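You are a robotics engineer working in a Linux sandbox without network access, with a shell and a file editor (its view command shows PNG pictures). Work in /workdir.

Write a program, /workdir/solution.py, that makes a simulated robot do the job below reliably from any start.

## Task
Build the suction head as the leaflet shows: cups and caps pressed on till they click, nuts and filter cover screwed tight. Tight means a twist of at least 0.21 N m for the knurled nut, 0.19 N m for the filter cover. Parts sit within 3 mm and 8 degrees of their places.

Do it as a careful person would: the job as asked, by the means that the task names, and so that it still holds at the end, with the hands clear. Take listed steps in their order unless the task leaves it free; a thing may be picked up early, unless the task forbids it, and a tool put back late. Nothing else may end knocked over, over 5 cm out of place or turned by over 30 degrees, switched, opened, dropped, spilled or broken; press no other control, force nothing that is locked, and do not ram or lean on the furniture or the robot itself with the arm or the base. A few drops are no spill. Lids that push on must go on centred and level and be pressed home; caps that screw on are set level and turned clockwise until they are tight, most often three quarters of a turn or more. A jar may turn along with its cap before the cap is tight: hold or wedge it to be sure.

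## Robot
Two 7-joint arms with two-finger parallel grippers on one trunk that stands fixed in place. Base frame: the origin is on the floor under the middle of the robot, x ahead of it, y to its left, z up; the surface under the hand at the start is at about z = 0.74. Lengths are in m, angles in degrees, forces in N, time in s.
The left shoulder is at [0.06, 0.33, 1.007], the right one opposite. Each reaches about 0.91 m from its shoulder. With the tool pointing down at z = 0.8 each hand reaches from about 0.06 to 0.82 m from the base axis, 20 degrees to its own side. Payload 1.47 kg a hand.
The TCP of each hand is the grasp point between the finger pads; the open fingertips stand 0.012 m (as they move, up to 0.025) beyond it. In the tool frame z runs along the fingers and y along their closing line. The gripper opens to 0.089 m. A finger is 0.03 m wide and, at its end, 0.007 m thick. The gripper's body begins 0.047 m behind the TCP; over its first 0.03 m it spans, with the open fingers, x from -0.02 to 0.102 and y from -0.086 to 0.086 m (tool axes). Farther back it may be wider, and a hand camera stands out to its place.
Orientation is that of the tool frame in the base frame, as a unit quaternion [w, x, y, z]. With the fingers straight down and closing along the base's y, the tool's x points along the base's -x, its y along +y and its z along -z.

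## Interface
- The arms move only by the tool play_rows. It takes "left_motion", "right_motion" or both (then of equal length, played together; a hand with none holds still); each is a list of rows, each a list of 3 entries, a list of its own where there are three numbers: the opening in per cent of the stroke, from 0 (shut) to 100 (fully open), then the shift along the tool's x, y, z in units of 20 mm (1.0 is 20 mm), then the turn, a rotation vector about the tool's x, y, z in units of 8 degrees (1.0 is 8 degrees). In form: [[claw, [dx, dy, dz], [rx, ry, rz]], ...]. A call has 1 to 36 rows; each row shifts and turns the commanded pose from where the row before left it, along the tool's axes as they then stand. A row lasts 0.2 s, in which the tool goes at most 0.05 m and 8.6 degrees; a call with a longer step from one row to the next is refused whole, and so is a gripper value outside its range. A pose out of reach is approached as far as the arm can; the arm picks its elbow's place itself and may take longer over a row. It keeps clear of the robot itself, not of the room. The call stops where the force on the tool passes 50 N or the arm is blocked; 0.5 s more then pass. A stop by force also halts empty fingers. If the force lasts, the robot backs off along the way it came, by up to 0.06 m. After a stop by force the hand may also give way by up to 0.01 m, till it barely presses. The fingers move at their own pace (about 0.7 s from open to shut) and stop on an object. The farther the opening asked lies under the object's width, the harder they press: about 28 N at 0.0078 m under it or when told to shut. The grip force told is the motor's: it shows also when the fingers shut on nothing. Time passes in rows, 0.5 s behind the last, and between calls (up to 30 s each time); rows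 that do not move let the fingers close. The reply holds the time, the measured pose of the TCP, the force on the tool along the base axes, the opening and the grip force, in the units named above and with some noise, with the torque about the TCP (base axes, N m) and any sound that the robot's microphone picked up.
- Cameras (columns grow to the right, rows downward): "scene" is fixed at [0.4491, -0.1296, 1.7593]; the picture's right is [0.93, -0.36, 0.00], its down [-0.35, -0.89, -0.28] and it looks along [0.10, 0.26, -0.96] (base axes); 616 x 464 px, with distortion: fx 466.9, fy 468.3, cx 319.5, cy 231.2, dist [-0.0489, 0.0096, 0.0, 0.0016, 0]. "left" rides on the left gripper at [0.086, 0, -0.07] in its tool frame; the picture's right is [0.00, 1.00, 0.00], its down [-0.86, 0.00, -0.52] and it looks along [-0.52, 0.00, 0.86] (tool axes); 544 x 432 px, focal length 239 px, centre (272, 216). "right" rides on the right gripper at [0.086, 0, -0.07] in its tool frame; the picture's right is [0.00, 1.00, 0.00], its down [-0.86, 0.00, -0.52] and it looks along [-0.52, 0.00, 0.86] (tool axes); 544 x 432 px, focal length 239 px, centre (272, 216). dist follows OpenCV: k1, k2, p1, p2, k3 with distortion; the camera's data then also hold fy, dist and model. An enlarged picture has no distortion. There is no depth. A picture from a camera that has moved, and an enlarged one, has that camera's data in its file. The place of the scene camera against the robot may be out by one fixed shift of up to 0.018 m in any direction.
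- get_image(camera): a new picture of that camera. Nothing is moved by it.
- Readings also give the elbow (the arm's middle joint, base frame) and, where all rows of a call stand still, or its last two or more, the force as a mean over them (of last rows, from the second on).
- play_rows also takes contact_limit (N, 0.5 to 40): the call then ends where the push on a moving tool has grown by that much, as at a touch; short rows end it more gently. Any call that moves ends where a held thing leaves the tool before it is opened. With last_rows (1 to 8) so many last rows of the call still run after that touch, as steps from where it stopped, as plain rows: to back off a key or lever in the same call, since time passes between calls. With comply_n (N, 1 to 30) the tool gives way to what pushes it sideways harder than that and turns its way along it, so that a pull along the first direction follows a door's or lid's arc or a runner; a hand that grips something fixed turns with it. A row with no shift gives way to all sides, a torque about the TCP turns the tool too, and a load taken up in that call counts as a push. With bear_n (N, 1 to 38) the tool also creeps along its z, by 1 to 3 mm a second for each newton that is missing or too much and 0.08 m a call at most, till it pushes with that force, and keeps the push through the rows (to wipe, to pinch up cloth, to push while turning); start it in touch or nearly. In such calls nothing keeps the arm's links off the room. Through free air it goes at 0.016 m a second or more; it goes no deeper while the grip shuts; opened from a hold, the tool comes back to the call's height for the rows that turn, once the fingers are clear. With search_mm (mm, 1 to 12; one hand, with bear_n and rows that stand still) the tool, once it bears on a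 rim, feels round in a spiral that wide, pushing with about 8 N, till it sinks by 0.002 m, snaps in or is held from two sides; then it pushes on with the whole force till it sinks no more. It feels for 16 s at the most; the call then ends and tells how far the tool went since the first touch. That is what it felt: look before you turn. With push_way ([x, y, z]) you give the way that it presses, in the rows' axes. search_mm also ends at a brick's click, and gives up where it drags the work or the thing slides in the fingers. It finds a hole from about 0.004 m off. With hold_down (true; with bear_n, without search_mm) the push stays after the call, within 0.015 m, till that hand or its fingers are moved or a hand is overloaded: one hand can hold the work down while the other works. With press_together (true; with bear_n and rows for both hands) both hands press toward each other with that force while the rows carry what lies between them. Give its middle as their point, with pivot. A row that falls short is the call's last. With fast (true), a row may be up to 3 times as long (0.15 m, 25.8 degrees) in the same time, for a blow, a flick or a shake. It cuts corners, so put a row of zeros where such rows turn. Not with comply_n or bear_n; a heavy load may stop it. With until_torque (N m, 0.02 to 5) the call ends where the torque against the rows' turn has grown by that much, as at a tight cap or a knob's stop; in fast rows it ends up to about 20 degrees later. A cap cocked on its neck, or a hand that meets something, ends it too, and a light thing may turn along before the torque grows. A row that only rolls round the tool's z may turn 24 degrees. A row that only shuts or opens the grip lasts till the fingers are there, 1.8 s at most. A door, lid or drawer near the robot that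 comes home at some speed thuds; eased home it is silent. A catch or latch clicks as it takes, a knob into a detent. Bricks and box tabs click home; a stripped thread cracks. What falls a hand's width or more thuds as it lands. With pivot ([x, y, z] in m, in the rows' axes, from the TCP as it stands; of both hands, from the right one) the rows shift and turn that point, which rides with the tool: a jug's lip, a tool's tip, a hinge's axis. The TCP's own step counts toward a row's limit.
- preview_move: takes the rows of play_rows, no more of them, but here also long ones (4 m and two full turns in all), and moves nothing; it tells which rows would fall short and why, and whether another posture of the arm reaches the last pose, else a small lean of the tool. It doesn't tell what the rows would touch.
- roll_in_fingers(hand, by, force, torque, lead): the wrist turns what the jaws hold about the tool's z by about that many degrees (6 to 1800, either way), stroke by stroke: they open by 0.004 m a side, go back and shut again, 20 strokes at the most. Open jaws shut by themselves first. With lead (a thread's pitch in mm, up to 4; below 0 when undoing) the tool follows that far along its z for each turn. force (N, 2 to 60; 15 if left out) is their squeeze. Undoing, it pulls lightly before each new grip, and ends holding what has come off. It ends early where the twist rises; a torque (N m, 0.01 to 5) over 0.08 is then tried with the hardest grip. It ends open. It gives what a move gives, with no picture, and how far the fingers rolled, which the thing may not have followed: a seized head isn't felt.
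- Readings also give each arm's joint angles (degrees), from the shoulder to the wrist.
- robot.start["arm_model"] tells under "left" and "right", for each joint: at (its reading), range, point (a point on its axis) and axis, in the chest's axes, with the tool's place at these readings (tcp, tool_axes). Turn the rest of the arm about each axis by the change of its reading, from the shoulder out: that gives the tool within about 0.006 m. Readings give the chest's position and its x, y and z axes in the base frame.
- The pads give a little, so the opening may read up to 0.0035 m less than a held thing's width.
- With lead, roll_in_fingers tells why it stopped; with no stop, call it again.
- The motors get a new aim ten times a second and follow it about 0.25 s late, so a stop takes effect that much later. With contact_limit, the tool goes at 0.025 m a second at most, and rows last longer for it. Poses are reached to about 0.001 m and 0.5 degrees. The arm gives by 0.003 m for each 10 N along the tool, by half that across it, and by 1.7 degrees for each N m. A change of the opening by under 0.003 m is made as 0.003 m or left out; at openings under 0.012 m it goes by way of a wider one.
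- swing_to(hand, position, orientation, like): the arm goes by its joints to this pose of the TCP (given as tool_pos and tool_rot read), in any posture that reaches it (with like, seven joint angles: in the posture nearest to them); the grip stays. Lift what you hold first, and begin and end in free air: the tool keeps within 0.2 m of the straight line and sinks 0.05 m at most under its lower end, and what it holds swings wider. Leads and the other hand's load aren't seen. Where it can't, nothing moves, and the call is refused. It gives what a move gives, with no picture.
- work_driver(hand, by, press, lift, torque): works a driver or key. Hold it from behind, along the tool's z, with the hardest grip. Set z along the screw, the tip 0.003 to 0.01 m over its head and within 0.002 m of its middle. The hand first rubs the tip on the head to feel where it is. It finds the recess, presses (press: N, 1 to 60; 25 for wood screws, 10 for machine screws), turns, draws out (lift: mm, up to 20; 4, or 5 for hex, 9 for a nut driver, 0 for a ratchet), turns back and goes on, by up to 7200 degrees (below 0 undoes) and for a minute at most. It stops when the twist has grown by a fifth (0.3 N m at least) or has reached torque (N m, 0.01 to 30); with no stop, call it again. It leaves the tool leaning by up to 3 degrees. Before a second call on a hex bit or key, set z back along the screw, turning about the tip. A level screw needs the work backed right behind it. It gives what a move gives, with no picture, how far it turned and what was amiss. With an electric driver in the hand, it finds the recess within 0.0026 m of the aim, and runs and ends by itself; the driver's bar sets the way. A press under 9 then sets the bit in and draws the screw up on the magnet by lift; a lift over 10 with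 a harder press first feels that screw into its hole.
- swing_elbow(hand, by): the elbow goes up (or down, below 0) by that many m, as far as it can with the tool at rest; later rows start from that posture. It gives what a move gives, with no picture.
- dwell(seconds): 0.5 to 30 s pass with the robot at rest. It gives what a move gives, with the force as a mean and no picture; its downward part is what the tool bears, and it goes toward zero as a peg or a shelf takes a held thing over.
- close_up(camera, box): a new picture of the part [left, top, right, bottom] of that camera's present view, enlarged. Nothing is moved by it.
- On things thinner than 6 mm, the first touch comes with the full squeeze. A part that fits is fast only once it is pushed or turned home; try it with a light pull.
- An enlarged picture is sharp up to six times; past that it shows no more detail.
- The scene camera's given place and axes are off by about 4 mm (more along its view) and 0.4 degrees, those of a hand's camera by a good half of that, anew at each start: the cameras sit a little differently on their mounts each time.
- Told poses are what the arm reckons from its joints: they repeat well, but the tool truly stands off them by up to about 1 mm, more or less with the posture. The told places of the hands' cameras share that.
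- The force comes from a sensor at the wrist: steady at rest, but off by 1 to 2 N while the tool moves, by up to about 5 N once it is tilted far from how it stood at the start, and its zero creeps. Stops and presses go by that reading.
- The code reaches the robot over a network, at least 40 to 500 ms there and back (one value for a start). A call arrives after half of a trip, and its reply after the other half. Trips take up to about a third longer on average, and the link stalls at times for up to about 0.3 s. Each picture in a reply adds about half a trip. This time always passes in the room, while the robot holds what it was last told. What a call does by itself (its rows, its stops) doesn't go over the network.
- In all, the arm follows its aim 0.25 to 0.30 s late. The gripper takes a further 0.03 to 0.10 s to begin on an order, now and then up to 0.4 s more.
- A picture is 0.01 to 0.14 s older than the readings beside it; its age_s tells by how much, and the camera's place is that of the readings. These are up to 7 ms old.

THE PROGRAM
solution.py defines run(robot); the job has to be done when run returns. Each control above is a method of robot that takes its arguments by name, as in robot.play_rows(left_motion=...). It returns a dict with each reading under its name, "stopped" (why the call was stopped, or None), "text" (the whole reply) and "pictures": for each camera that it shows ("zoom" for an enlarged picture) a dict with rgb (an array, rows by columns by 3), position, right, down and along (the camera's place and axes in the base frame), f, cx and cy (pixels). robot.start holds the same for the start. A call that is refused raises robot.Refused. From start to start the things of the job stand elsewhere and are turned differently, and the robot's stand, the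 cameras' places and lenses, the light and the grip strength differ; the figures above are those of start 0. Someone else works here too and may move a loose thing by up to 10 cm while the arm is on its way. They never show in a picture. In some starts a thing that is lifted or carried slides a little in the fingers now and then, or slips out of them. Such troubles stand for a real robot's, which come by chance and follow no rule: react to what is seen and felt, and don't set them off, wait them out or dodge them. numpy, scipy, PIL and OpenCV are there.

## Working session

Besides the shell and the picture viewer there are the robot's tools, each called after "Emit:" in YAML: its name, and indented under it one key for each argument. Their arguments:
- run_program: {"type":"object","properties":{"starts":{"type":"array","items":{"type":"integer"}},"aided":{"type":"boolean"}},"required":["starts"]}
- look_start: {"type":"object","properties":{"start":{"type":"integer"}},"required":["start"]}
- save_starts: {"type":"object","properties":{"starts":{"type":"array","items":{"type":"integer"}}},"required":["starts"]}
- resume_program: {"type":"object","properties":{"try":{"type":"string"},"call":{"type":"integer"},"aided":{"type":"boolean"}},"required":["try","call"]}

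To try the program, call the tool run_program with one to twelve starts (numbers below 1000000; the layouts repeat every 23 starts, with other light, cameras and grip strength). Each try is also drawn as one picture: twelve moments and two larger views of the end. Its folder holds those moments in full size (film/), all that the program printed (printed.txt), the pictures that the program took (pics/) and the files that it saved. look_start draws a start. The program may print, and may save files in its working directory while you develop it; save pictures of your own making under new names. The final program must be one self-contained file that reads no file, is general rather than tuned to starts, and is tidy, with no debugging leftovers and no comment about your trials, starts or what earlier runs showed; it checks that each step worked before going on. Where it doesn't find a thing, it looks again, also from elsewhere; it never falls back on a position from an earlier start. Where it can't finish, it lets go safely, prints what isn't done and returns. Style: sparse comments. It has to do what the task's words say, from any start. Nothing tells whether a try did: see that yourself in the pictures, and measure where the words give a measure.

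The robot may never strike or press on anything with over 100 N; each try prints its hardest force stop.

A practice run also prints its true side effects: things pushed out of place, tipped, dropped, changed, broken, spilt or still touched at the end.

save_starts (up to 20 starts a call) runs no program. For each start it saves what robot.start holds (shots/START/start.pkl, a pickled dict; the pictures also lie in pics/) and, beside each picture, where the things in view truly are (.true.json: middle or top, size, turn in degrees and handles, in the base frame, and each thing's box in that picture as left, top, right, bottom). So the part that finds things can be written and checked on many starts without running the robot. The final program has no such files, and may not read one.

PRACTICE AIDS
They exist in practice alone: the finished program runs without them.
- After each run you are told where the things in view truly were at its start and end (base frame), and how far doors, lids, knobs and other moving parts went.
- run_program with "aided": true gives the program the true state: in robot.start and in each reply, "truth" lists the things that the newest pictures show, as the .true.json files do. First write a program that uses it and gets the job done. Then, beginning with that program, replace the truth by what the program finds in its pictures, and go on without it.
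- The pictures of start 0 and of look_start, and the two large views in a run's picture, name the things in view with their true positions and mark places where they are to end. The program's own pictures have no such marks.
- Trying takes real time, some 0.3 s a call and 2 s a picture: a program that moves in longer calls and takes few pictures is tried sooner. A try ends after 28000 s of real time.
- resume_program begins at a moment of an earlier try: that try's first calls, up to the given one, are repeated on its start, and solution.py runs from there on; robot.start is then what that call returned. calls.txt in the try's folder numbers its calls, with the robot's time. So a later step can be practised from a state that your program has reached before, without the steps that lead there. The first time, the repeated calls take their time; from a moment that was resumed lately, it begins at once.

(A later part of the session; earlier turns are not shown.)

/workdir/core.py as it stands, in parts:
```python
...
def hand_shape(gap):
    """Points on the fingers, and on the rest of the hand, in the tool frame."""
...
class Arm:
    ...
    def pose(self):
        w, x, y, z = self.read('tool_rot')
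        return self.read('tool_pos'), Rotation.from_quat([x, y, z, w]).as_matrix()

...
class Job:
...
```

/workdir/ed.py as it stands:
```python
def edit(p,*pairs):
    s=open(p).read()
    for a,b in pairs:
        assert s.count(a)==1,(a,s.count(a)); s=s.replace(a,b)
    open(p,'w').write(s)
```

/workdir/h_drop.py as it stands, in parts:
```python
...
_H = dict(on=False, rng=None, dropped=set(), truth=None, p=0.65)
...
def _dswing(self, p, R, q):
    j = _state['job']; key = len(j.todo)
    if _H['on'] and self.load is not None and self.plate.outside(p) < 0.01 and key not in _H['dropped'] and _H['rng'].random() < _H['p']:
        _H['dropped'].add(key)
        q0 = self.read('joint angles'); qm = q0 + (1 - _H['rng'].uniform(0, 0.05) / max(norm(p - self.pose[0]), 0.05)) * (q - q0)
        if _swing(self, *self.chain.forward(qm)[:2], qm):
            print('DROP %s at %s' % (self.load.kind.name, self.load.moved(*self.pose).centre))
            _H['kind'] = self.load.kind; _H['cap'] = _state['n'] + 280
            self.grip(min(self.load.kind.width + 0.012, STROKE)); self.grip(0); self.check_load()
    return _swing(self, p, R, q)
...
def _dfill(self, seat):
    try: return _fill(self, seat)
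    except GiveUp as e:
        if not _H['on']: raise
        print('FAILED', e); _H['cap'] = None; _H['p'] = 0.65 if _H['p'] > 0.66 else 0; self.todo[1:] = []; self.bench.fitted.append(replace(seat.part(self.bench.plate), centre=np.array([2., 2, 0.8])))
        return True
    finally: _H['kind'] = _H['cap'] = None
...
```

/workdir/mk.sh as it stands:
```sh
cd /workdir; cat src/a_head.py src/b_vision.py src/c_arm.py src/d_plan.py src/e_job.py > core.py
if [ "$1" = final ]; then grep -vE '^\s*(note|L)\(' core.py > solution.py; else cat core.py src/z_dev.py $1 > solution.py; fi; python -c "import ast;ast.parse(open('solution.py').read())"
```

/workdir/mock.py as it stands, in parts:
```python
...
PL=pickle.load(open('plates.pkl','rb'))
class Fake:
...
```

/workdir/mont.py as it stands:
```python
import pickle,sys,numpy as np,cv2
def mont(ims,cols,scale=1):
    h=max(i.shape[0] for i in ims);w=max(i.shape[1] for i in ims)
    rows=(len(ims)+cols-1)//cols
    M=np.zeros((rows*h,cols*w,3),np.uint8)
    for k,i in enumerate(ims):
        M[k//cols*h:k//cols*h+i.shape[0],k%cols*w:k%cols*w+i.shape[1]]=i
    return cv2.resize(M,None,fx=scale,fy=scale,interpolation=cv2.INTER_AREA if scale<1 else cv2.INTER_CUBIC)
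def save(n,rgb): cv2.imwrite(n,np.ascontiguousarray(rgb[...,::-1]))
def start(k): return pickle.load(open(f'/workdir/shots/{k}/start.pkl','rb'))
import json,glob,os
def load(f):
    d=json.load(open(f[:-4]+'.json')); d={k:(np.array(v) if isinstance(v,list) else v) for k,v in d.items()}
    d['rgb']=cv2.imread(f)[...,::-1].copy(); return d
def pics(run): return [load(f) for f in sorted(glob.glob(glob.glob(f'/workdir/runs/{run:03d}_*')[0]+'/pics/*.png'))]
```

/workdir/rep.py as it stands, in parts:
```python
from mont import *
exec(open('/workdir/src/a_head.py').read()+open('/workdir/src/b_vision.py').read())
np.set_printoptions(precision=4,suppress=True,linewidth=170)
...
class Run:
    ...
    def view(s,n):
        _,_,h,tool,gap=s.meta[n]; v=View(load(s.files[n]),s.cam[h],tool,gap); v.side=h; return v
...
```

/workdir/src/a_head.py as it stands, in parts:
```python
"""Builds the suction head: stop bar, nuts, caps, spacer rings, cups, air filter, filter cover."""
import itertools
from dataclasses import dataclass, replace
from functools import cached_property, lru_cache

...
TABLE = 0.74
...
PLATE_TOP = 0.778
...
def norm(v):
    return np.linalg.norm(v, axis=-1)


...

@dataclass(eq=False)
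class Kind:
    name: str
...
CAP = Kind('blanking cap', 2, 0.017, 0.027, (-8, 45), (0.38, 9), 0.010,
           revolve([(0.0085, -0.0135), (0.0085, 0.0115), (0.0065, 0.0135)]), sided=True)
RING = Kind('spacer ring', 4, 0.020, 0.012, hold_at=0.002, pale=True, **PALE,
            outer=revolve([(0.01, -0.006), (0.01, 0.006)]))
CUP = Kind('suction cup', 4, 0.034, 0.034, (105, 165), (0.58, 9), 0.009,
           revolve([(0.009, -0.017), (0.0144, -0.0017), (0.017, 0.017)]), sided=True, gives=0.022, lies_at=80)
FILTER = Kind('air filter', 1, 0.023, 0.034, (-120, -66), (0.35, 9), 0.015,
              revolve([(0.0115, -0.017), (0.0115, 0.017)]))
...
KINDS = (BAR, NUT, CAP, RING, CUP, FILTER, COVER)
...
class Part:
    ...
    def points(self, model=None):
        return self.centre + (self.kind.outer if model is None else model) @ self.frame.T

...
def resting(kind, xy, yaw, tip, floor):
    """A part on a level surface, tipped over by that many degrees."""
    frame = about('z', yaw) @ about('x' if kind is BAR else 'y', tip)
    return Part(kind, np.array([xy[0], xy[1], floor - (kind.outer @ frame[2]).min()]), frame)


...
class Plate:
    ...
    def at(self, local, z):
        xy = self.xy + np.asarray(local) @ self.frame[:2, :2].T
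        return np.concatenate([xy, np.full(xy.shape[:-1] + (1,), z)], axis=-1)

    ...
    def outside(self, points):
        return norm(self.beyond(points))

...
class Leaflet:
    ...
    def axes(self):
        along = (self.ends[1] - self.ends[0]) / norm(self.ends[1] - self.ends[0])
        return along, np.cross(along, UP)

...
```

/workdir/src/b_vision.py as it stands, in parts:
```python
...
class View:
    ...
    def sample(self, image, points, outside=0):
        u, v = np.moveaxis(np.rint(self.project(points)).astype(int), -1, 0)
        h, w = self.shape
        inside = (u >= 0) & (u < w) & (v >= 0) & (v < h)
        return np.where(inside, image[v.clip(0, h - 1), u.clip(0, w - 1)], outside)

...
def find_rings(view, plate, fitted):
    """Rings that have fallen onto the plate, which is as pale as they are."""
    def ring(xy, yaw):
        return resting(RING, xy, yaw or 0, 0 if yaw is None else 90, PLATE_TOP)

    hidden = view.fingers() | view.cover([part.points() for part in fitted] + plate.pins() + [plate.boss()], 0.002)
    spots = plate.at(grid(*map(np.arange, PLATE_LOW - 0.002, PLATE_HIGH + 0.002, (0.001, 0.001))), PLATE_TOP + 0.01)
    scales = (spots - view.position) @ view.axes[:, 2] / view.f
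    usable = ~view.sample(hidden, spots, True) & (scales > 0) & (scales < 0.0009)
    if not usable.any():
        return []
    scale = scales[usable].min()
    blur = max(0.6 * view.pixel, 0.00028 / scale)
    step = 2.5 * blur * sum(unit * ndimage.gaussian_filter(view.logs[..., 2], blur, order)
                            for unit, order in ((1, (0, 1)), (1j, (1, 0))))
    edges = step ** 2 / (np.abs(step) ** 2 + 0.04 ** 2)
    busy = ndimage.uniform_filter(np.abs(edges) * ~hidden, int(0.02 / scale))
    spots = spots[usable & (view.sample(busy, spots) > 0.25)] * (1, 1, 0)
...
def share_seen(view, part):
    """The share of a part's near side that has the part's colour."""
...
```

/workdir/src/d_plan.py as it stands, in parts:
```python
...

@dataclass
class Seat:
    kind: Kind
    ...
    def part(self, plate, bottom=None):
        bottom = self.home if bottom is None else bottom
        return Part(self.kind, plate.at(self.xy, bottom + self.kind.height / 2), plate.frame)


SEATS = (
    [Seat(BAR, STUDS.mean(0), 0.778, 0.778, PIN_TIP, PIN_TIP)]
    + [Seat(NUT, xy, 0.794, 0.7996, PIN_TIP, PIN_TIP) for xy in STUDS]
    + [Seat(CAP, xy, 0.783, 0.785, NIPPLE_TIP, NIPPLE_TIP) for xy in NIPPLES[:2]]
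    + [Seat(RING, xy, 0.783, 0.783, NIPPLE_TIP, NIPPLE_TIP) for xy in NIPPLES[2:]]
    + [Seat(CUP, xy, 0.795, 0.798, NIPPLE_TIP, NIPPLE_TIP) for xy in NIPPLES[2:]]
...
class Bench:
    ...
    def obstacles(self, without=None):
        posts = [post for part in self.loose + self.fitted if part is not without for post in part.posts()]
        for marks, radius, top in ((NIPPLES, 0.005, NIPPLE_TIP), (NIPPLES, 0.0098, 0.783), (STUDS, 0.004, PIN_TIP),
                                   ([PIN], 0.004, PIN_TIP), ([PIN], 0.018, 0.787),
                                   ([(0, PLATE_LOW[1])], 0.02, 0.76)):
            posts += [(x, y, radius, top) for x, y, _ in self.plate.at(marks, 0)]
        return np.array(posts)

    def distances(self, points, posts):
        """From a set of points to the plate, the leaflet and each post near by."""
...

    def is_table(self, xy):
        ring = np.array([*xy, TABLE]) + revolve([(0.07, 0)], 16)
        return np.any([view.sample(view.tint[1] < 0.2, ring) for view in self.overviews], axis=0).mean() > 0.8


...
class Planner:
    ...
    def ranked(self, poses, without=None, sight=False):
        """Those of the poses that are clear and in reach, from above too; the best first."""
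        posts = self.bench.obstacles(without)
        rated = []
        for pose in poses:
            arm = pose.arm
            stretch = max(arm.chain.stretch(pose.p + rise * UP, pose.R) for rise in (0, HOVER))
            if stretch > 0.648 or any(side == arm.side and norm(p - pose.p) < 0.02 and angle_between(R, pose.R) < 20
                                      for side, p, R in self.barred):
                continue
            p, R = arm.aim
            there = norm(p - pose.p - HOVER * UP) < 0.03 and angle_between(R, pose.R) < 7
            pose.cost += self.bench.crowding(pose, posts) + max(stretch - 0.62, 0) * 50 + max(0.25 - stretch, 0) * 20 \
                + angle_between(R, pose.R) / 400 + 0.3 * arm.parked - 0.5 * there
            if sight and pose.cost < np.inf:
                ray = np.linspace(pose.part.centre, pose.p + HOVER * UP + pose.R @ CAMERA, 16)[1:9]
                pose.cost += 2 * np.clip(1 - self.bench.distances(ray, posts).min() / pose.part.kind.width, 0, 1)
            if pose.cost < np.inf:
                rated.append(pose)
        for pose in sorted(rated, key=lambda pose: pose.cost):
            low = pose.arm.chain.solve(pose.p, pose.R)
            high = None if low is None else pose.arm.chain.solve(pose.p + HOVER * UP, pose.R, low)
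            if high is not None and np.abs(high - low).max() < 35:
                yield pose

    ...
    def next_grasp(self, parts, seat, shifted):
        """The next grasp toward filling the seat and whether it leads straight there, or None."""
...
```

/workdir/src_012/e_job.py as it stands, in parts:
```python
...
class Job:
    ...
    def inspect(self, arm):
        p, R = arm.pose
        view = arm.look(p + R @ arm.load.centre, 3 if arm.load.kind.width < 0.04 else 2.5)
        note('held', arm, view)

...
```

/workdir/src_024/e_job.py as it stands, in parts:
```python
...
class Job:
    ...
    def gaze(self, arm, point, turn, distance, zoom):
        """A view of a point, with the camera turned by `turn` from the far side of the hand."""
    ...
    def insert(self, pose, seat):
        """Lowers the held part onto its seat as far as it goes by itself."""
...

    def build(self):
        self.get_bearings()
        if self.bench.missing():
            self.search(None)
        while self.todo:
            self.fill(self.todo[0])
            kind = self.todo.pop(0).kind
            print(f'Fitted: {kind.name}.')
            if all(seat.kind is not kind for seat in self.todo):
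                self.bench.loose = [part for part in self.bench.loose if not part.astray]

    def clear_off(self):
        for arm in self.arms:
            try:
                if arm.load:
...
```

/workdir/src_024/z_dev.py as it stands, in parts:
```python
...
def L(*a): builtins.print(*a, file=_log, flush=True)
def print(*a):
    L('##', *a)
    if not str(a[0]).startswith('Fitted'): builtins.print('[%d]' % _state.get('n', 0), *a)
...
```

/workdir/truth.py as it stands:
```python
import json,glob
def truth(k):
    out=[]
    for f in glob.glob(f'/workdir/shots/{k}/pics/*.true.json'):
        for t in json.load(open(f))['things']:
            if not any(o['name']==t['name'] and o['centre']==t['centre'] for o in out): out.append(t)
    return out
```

View /workdir/view/rel.png

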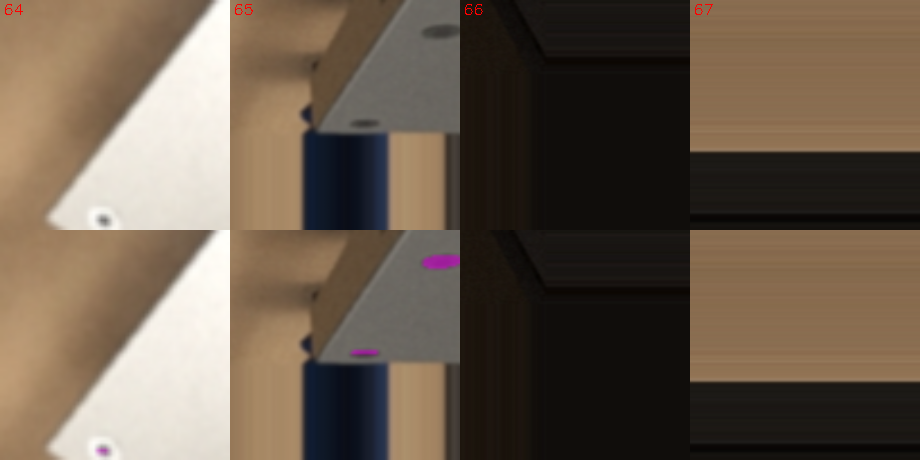

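```bash
cd /workdir && python - <<'EOF'
from ed import edit
edit('src/b_vision.py',
('''    scales = (spots - view.position) @ view.axes[:, 2] / view.f
    usable = ~view.sample(hidden, spots, True) & (scales > 0) & (scales < 0.0009)
''','''    rays = spots - view.position
    scales = rays @ view.axes[:, 2] / view.f
    usable = ~view.sample(hidden, spots, True) & (-rays[:, 2] > 0.55 * norm(rays)) & (scales < 0.0009)
'''))
edit('src/d_plan.py',
('''    def is_table(self, xy):''','''    def takes_more(self, grasp, posts):
        """Whether the closing fingers would catch something besides the part."""
        shut = np.ptp(grasp.load.points()[:, 1]) - grasp.part.kind.gives + 0.003
        fingers = np.vstack([hand_shape(round(gap, 3))[0] for gap in np.arange(shut, grasp.gap, 0.006)])
        return self.distances(grasp.p + fingers @ grasp.R.T, posts)[:-2].min(initial=1) == 0

    def is_table(self, xy):'''),
('''        for pose in sorted(rated, key=lambda pose: pose.cost):
            low =''','''        for pose in sorted(rated, key=lambda pose: pose.cost):
            if without and self.bench.takes_more(pose, posts):
                continue
            low ='''))
EOF
cat mock.py | head -60; sh lg2.sh 24 46 607 665 260 | grep -E "TRUTH|##|plan|grip<take" | cut -c1-250 | head -30
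```

```text
import sys,time,copy,builtins
from mont import *
from truth import truth
exec(open('core.py').read())
np.set_printoptions(precision=3,suppress=True,linewidth=170)
PL=pickle.load(open('plates.pkl','rb'))
class Fake:
    class Refused(Exception): pass
    def __init__(s,k):
        s.start=start(k); s.r=dict(s.start); s.ch={h:Chain(s.start,h) for h in('left','right')}; s.t=0; s.ev=[]; s.width=None
        s.P={h:(np.array(s.r[h+'_tool_pos']),facing(0)) for h in s.ch}
    def put(s,h,p,R,q=None):
        q=q if q is not None else s.ch[h].solve(p,R,np.array(s.r[h+'_joint angles']))
        if q is None: s.ev.append('IK!%s'%p); q=s.r[h+'_joint angles']
        s.P[h]=p,R; s.r=dict(s.r); s.r.update({h+'_tool_pos':p,h+'_tool_rot':Rotation.from_matrix(R).as_quat(scalar_first=True),h+'_joint angles':q,'stopped':None,'text':'heard: snap twist'}); return s.r
    def swing_to(s,hand,position,orientation,like):
        s.t+=1.2+np.abs(np.array(like)-s.r[hand+'_joint angles']).max()/50
        return s.put(hand,np.array(position),Rotation.from_quat(orientation,scalar_first=True).as_matrix(),np.array(like))
    def play_rows(s,left_motion=None,right_motion=None,**k):
        h='left' if left_motion else 'right'; p,R=s.P[h]
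        for c,d,w in left_motion or right_motion: p=p+R@np.array(d)*.02; R=R@Rotation.from_rotvec(np.radians(w)*8).as_matrix(); s.t+=.2
        s.t+=.8; g=c/100*STROKE; r=s.put(h,p,R); held=s.width is not None and g<s.width
        r[h+'_finger_gap']=s.width if held else g; r[h+'_finger_force']=28*held; r[h+'_torque']=[0,0,.3*held]; r['text']=''
        if s.ev and s.ev[-1]=='press': r['text']='heard: snap'
        return r
    def roll_in_fingers(s,hand,by,**k):
        s.t+=by/16; r=s.put(hand,*s.P[hand]); r['fingers rolled']=by; r[hand+'_torque']=[0,0,0]; r[hand+'_finger_gap']=.07; return r
def L(*a): pass
def note(*a): pass
def sim(k,jitter=0):
    F=Fake(k); J=Job(F); names={x.name:x for x in KINDS}; rng=np.random.default_rng(k)
    def gb():
        B=J.bench; B.plate=Plate(np.array(PL[k%23]),0.)
        for a in J.arms: a.plate=B.plate
        lf=np.array([B.plate.xy[0]+.25,B.plate.xy[1],TABLE]); yaw=0
        for t in truth(k):
            if t['name'] in names:
                kd=names[t['name']]; y=t['turn'] if 'turn' in t else t['yaw']
                B.loose.append(resting(kd,t['centre'],y+90 if kd is BAR else y,90 if kd is CAP else 0,TABLE))
            else:
                yaw=(t['turn'] if 'turn' in t else t['yaw'])+90; lf=np.array([*t['centre'][:2],TABLE])-about('z',yaw)[:,0]*.092
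        B.leaflet=Leaflet(lf+np.outer([-.22,.22],about('z',yaw)[:,1])); B.is_table=lambda xy:True
        B.update=lambda v,*a:list(B.loose); B.missing=lambda:[]
        for a in J.arms: J.park(a)
    J.get_bearings=gb; J.has_slid=lambda a:False; J.is_on=lambda *a:True; globals()["share_seen"]=lambda *a:1; J.search=lambda w:None; J.review=lambda k:None
    for a in J.arms: a.look=lambda *x:None
    tk=J.take
    def take(g):
        F.width=np.ptp(g.load.points()[:,1]); F.ev.append('%s%s%d%s'%(g.part.kind.name.split()[-1],g.arm.side[0].upper(),round(np.degrees(np.arccos(min(1,-g.R[2,2]))))*(1 if g.R[2,0]>=0 else -1),'(%.0f k%.0f s%.0f)'%(g.cost,np.degrees(np.arcsin(min(1,abs(g.part.seen_from(g.p,g.R).frame[1,2])))),1e3*abs(g.load.centre[0])) if g.cost>4 else '')); tk(g)
    J.take=take; pr=J.press
    def press(*a): F.ev.append('press'); pr(*a); F.ev.remove('press'); return True
    J.press=press; ins=J.insert
    def insert(p,s): F.ev[-1]+='*'+('(%.0f)'%p.cost if p.cost>3 else ''); ins(p,s)
    J.insert=insert
    globals()['print']=lambda *a:F.ev.append(a[0]) if not a[0].startswith(('Fitted','The kn','The fil')) else None
    t=time.time()
    try: J.build()
    except GiveUp as e: F.ev.append('GIVEUP %s'%e)
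    builtins.print(k,'cpu%.0f sim%.0f'%(time.time()-t,F.t),' '.join(F.ev)[:420],flush=True)
if __name__=='__main__':
607 t1220 l grip<take [ 0.4314 -0.2129 0.776 ] F [0.1, 0.6, 3.8] Tz -0.02 g 0.0227 26.2 
## DROP suction cup at [0.6192 0.1293 0.8561]
 TRUTH pic [('cup', [0.68, 0.135, 0.812], 29.0, 0), ('cup', [0.653, 0.11, 0.792], -134.0, 72), ('cup', [0.7, -0.253, 0.757], -95.0, 0), ('cup', [0.471, 0.124, 0.754], 53.0, 82)]
 TRUTH pic [('cup', [0.68, 0.135, 0.812], 29.0, 0), ('cup', [0.654, 0.107, 0.792], -123.0, 82), ('cup', [0.7, -0.253, 0.757], -95.0, 0), ('cup', [0.471, 0.124, 0.754], 53.0, 82)]
## Setback: the suction cup slipped out of the fingers.
 plan ('left', 'cup [0.6548 0.1073 0.7925] up0.2 d1.2', array([0.6682, 0.1247, 0.8118]), 'toolz', array([ 0., 0., -1.]), 'cost 13.9') False 6.1s
 plan ('left', 'cup [0.6541 0.107 0.7925] up0.2 d0.7', array([0.6681, 0.1239, 0.8118]), 'toolz', array([ 0., 0., -1.]), 'cost 12.9') False 7.4s
624 t1254 l grip<take [0.6686 0.1235 0.8542] F [0.1, 0.1, 0.3] Tz -0.01 g 0.0484 0.1 
626 t1258 l grip<take [0.6697 0.1219 0.8128] F [6.0, -3.1, 0.5] Tz -0.12 g 0.0272 27.6 
 TRUTH pic [('cup', [0.678, 0.138, 0.87], 29.0, 1), ('cup', [0.654, 0.107, 0.792], -121.0, 82), ('cup', [0.7, -0.253, 0.757], -95.0, 0), ('cup', [0.471, 0.124, 0.754], 53.0, 82)]
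 TRUTH pic [('cup', [0.678, 0.138, 0.895], 29.0, 1), ('cup', [0.654, 0.107, 0.792], -121.0, 82), ('cup', [0.7, -0.253, 0.757], -95.0, 0), ('cup', [0.471, 0.124, 0.754], 53.0, 82)]
 TRUTH pic [('cup', [0.574, 0.355, 0.895], 29.0, 1), ('cup', [0.654, 0.107, 0.792], -121.0, 82), ('cup', [0.7, -0.253, 0.757], -95.0, 0), ('cup', [0.471, 0.124, 0.754], 53.0, 82)]
 TRUTH pic [('cup', [0.574, 0.355, 0.835], 29.0, 1), ('cup', [0.654, 0.107, 0.792], -121.0, 82), ('cup', [0.7, -0.253, 0.757], -95.0, 0), ('cup', [0.471, 0.124, 0.754], 53.0, 82)]
 TRUTH pic [('cup', [0.574, 0.355, 0.79], 29.0, 1), ('cup', [0.654, 0.107, 0.792], -121.0, 82), ('cup', [0.7, -0.253, 0.757], -95.0, 0), ('cup', [0.471, 0.124, 0.754], 53.0, 82)]
 TRUTH pic [('cup', [0.574, 0.355, 0.769], 29.0, 1), ('cup', [0.654, 0.107, 0.792], -121.0, 82), ('cup', [0.7, -0.253, 0.757], -95.0, 0), ('cup', [0.471, 0.124, 0.754], 53.0, 82)]
 TRUTH pic [('cup', [0.568, 0.35, 0.757], 31.0, 0), ('cup', [0.654, 0.107, 0.792], -121.0, 82), ('cup', [0.7, -0.253, 0.757], -95.0, 0), ('cup', [0.471, 0.124, 0.754], 53.0, 82)]
 plan ('right', 'cup [ 0.6999 -0.2539 0.757 ] up1.0 d0.7', array([ 0.6978, -0.2539, 0.7766]), 'toolz', array([ 0.21, -0. , -0.98]), 'cost 1.5') True 0.3s
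 plan ('right', 'cup [ 0.6997 -0.254 0.757 ] up1.0 d0.2', array([ 0.6987, -0.254 , 0.7754]), 'toolz', array([ 0.1 , -0. , -0.99]), 'cost 0.1') True 0.2s
641 t1282 r grip<take [ 0.6986 -0.2539 0.8174] F [-0.8, 0.3, -0.1] Tz 0.0 g 0.046 0.1 
643 t1286 r grip<take [ 0.6989 -0.2539 0.7765] F [-0.5, 0.3, 1.8] Tz 0.0 g 0.0227 27.9 
 TRUTH pic [('cup', [0.568, 0.35, 0.757], 31.0, 0), ('cup', [0.654, 0.107, 0.792], -121.0, 82), ('cup', [0.701, -0.253, 0.757], -95.0, 1), ('cup', [0.471, 0.124, 0.754], 53.0, 82)]
 TRUTH pic [('cup', [0.568, 0.35, 0.757], 31.0, 0), ('cup', [0.654, 0.107, 0.792], -121.0, 82), ('cup', [0.7, -0.253, 0.816], -95.0, 1), ('cup', [0.471, 0.124, 0.754], 53.0, 82)]
 TRUTH pic [('cup', [0.568, 0.35, 0.757], 31.0, 0), ('cup', [0.654, 0.107, 0.792], -121.0, 82), ('cup', [0.62, 0.136, 0.858], -65.0, 1), ('cup', [0.471, 0.124, 0.754], 53.0, 82)]
 TRUTH pic [('cup', [0.568, 0.35, 0.757], 31.0, 0), ('cup', [0.654, 0.107, 0.792], -121.0, 82), ('cup', [0.62, 0.135, 0.857], -65.0, 1), ('cup', [0.471, 0.124, 0.754], 53.0, 82)]
 TRUTH pic [('cup', [0.568, 0.35, 0.757], 31.0, 0), ('cup', [0.654, 0.107, 0.792], -121.0, 82), ('cup', [0.621, 0.135, 0.827], -65.0, 1), ('cup', [0.471, 0.124, 0.754], 53.0, 82)]
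 TRUTH pic [('cup', [0.568, 0.35, 0.757], 31.0, 0), ('cup', [0.654, 0.107, 0.792], -121.0, 82), ('cup', [0.621, 0.135, 0.822], -65.0, 1), ('cup', [0.471, 0.124, 0.754], 53.0, 82)]
 TRUTH pic [('cup', [0.568, 0.35, 0.757], 31.0, 0), ('cup', [0.654, 0.107, 0.792], -121.0, 82), ('cup', [0.62, 0.135, 0.814], -65.0, 1), ('cup', [0.471, 0.124, 0.754], 53.0, 82)]
 TRUTH pic [('cup', [0.568, 0.35, 0.757], 31.0, 0), ('cup', [0.654, 0.107, 0.792], -121.0, 82), ('cup', [0.62, 0.135, 0.813], -65.0, 1), ('cup', [0.471, 0.124, 0.754], 53.0, 82)]
 TRUTH pic [('cup', [0.568, 0.35, 0.757], 31.0, 0), ('cup', [0.654, 0.107, 0.792], -121.0, 82), ('cup', [0.621, 0.136, 0.813], -66.0, 2), ('cup', [0.471, 0.124, 0.754], 53.0, 82)]
 TRUTH pic [('cup', [0.568, 0.35, 0.757], 31.0, 0), ('cup', [0.654, 0.107, 0.792], -121.0, 82), ('cup', [0.621, 0.135, 0.812], -66.0, 2), ('cup', [0.471, 0.124, 0.754], 53.0, 82)]
```

```bash
cd /workdir && sh mk.sh && cat > t_stray.py <<'EOF'
# how many resting places of a dropped part on the plate can be grasped
from mock import *
import mock,collections
name=sys.argv[1]; kd=next(k for k in KINDS if k.name.endswith(name)); rng=np.random.default_rng(int(sys.argv[3]) if len(sys.argv)>3 else 0)
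cnt=collections.Counter()
for it in range(int(sys.argv[2])):
    k=int(rng.integers(23)); F=Fake(k); J=Job(F); B=J.bench; B.plate=Plate(np.array(PL[k]),0.)
    for a in J.arms: a.plate=B.plate
    B.leaflet=Leaflet(np.array([B.plate.xy[0]+.25,B.plate.xy[1],TABLE])+np.outer([-.22,.22],[0,1,0]))
    idx=rng.choice([i for i,s in enumerate(SEATS) if s.kind is kd]); B.fitted=[s.part(B.plate) for s in SEATS[:idx]]
    posts=B.obstacles()
    while True:
        loc=rng.uniform((-.05,-.12),(.05,.11)); tip=rng.choice([0,kd.lies_at]); yaw=rng.uniform(0,360)
        p=resting(kd,B.plate.at(loc,0),yaw,tip,PLATE_TOP)
        pts=p.points(np.vstack([kd.outer*(1,1,z) for z in(1,.5,0)]))
        if B.distances(pts,posts)[:-2].min(initial=1)>0 and (norm(posts[:,:2]-p.centre[:2])>kd.width/2).all(): break
    B.loose=[p]; t=time.time(); g=J.planner.next_grasp([p],SEATS[idx],0)
    tm=B.takes_more; B.takes_more=lambda *a:False; g0=J.planner.next_grasp([p],SEATS[idx],0)
    r='none' if not g else 'direct' if g[1] else 'shift'; cnt[r,bool(g0)]+=1
    if not g or g[0].cost>9 or abs(g[0].cost-g0[0].cost)>.01: builtins.print(k,idx,(loc*1e3).round(),tip,round(yaw),r,g and round(g[0].cost,1),g0 and round(g0[0].cost,1),'%.0fs'%(time.time()-t),flush=True)
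builtins.print(name,cnt)
EOF
(timeout 550 python t_stray.py cup 40 > m0.txt & timeout 550 python t_stray.py ring 50 > m1.txt; wait); cat m0.txt m1.txt
```

```text
22 10 [-1. 85.] 80 336 none None None 16s
12 10 [-11.  85.] 80 82 none None None 14s
8 12 [  11. -113.] 0 259 direct 2.7 2.2 1s
15 12 [-10.  89.] 0 202 none None None 18s
16 11 [ 8. 19.] 80 26 none None 10.4 17s
7 10 [ -1. -23.] 80 316 shift 10.4 7.4 15s
0 10 [-8. 15.] 80 336 shift 8.9 8.5 14s
7 11 [ 18. -35.] 80 207 shift 4.7 4.6 15s
5 12 [ -9. -50.] 80 83 shift 7.2 6.2 17s
3 11 [ 7. 25.] 0 322 shift 9.6 9.6 17s
cup Counter({('shift', True): 20, ('direct', True): 16, ('none', False): 3, ('none', True): 1})
20 7 [-26.  82.] 0.0 121 direct 7.8 6.7 5s
19 8 [-6. 94.] 90.0 264 shift 11.8 11.8 10s
2 8 [ 1. 94.] 0.0 303 shift 21.2 21.2 4s
8 6 [-37.  79.] 0.0 137 direct 6.4 5.8 6s
15 8 [-10.  89.] 0.0 202 direct 20.2 20.2 5s
6 5 [-10.  81.] 0.0 329 direct 11.1 11.1 5s
22 8 [-11.  53.] 0.0 158 direct 6.4 4.7 8s
ring Counter({('direct', True): 28, ('shift', True): 22})
```

```bash
cd /workdir && python - <<'EOF'
from ed import edit
edit('src/d_plan.py',('''@dataclass
class Seat:''','''@dataclass(eq=False)
class Seat:'''))
edit('src/e_job.py',
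('''    def build(self):''','''    def inspect(self):
        """Takes up those seats again whose cap or cup no longer shows from any side."""
        bench = self.bench
        doubtful = [seat for seat in SEATS if seat.kind in (CAP, CUP) and seat not in self.todo]
        middle, views = bench.plate.at((0, 0), PLATE_TOP), 0
        for turn in (0, 100, -100):
            view = self.gaze(self.active, middle, turn, 0.16, 1) if doubtful else None
            if view:
                L('  inspect', [round(share_seen(view, seat.part(bench.plate)), 2) for seat in doubtful])
                doubtful = [seat for seat in doubtful if share_seen(view, seat.part(bench.plate)) < 0.3]
                views += 1
        for seat in doubtful if views > 1 else ():
            print(f'A {seat.kind.name} has come off its seat.')
            centre = seat.part(bench.plate).centre
            bench.fitted = [part for part in bench.fitted if norm(part.centre - centre) > 0.006]
            bench.stray = seat.kind
            self.todo.insert(0, seat)

    def build(self):'''),
('''            if all(seat.kind is not kind for seat in self.todo):
                self.bench.loose = [part for part in self.bench.loose if not part.astray]
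''','''            if all(seat.kind is not kind for seat in self.todo):
                self.bench.stray = None
                self.bench.loose = [part for part in self.bench.loose if not part.astray]
            if self.setbacks:
                self.inspect()
'''))
EOF
grep -n "def gaze" -A14 src/e_job.py | head -5
```

```text
84:    def gaze(self, arm, point, turn, distance, zoom):
85-        """A view of a point, with the camera turned by `turn` from the far side of the hand."""
86-        out = point - arm.chain.shoulder
87-        for tilt in range(0, 50, 6):
88-            R = about('z', bearing(out)) @ about('y', -tilt) @ facing(180 + turn)
```

```bash
cd /workdir && python - <<'EOF'
from ed import edit
edit('src/e_job.py',('''                self.inspect()
''','''                with suppress(Retry):
                    self.inspect()
'''))
edit('src/a_head.py',('''import itertools
''','''import itertools
from contextlib import suppress
'''))
edit('h_drop.py',("p=0.65)","p=0.6)"),("if _H['on'] and self.load is not None and self.plate.outside(p) < 0.01","if _H['on'] and self.load is not None and self.load.kind in (RING, CUP, FILTER) and self.plate.outside(p) < 0.01"),("_H['p'] = 0.65 if _H['p'] > 0.66 else 0;","_H['p'] = 0;"))
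EOF
sh mk.sh && (timeout 500 python mock.py 0 1 2 3 4 5 6 7 8 9 10 11 > m0.txt & timeout 500 python mock.py 12 13 14 15 16 17 18 19 20 21 22 > m1.txt; wait); cat m0.txt m1.txt | cut -c1-330; sh mk.sh h_drop.py
```

```text
0 cpu19 sim753 barL6* nutL0* nutL0* capL10 capL60 capL0* capL0 capL60 capL0* ringL0* ringL0* ringL6* ringL0* cupR18* cupR6* cupR6* cupR0* filterR0* coverR0*
1 cpu10 sim758 barL0* nutL0* nutL20 nutL0* capL53 capL0* capR-30 capL0* ringL0* ringL0* ringL6* ringL0* cupL0* cupR12* cupR6* cupR0* filterR0* coverR30 coverR0*
2 cpu11 sim721 barL0* nutL0* nutL0* capL60 capL0* capR0 capL53 capL0* ringL0* ringL0* ringL-6* ringL0* cupL6* cupL0* cupL0* cupR0* filterR0* coverR0*
3 cpu31 sim828 barR18* nutL0* nutL0 nutL0* capR0 capR60 capR0* capR0 capR60 capR0* ringL-12* ringL0* ringL-6* ringL-6* cupR0* cupR0* cupR0* cupR0* filterR0* coverR0*
4 cpu23 sim770 barR12* nutL0* nutL0* capR-30 capR0* capR-10 capL60 capL0* ringL0* ringL0* ringL0* ringL0 ringL0* cupL0* cupR0* cupR0* cupR0* filterR0* coverR0*
5 cpu24 sim789 barR12* nutL0* nutL0* capL-10 capL53 capL0* capR-10 capR-30 capR0* ringL0* ringL0* ringL0* ringL0* cupL0* cupR0* cupR0* cupR0* filterR0* coverL20 coverR0*
6 cpu20 sim747 barL12* nutL0* nutL0* capL0 capL60 capL0* capL10 capL60 capL0* ringL12* ringL0* ringL0* ringL6* cupR6* cupL0* cupR0* cupR0* filterR0* coverR0*
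7 cpu14 sim716 barL18* nutL0* nutL0* capR-30 capR0* capR0 capR-30 capR0* ringR6* ringR0* ringL6* ringL0* cupL0* cupL0* cupR0* cupR0* filterR0* coverR0*
8 cpu22 sim734 barL0* nutL0* nutL0* capL0 capL-30 capL0* capL0 capL60 capL0* ringL0* ringL0* ringL6* ringL0* cupL6* cupL0* cupR0* cupR0* filterR0* coverR0*
9 cpu22 sim772 barR-10 barL0* nutL0* nutL0* capL0 capL-30 capL0* capR10 capR-30 capR0* ringL18* ringL0* ringL6* ringL0* cupR0* cupR0* cupR0* cupR0* filterR0* coverR0*
10 cpu20 sim775 barL0* nutL0* nutL30 nutL0* capL0 capL53 capL0* capR10 capR-30 capR0* ringL6* ringL6* ringL0* ringL0* cupL0* cupL0* cupL0* cupR6* filterR0* coverR0*
11 cpu10 sim744 barL18* nutL0* nutL0* capR53 capL0* capR0 capR60 capR0* ringL0* ringL0* ringL6* ringL12* cupL0* cupR6* cupL0* cupR0* filterR0* coverR0*
12 cpu11 sim773 barR20 barL0* nutL0* nutL0* capR60 capL0* capR-30 capR0* ringL0* ringL-6* ringL0* ringL54(6 k0 s11) ringL0* cupL6* cupL0* cupR0* cupR6* IK![ 0.789 -0.213  0.895] filterR18* coverR0*
13 cpu32 sim755 barL0* nutL0* nutR0* capR0 capL60 capL0* capL0 capL60 capL0* ringL0* ringL0* ringR0* ringR18* cupR0* cupR0* cupR0* cupR6* filterR-6* coverR0*
14 cpu14 sim712 barR12* nutL0* nutL0* capL-30 capL0* capL60 capL0* ringL18* ringR18* ringR12* ringR0* cupL0* cupR0* cupR0* cupR0* filterR0* coverR0*
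15 cpu22 sim762 barL12* nutL0* nutL0 nutL0* capL60 capL0* capL0 capL53 capL0* ringL0* ringR12* ringR0* ringL0* cupL0* cupR0* cupR0* cupL0* filterR0* coverR0*
16 cpu18 sim783 barL54(8 k0 s13) barL0* nutL0* nutL0* capR53 capR0* capL0 capL53 capL0* ringL0* ringL0* ringL12* ringL6* cupL0* cupR6* cupR0* cupR0* filterR0* coverL10 coverR0*
17 cpu24 sim838 barL0* nutL0* nutR10 nutR0* capL60 capR0* capR0 capR53 capR0* ringL6* ringL0* ringL18* ringL38 ringR0* cupR0* cupR0* cupR0* cupR0* filterR-30 filterR0* coverR30 coverR0*
18 cpu11 sim714 barL0* nutL0* nutL0* capL60 capL0* capL10 capL60 capL0* ringL0* ringL0* ringL18* ringL6* cupL0* cupR0* cupR0* cupR0* filterR0* coverR0*
19 cpu12 sim725 barL18* nutL0* nutL0* capL53 capL0* capL0 capL-30 capL0* ringL-12* ringL0* ringL-12* ringL0* cupL0* cupR0* IK![ 0.765 -0.218  0.894] cupR0* cupR0* filterR0* coverR0*
20 cpu28 sim825 barL0* nutL10 nutL0* nutL20 nutL0* capL0 capL60 capL0* capL0(5 k45 s0) capR53 capL0* ringL-6* ringL0* ringL-6* ringL10(5 k0 s12) ringL0* cupL0* cupL0* cupL0* cupR0* filterR12* coverR0*
21 cpu12 sim749 barL38(4 k0 s8) barL0* nutL0* nutL0* capL-30 capL0* capL0 capL-30 capL0* ringL0* ringL0* ringL0* ringL0* cupL0* cupL0* cupR0* cupR0* filterR0* coverR0*
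22 cpu15 sim776 barL0* nutL0* nutL-10 nutL0* capL60 capL0* capR0(5 k13 s18) capL60 capL0* ringL0* ringL0* ringR12* ringL0* cupL0* cupR18* cupR0* cupR0* filterR0* coverR0*
```

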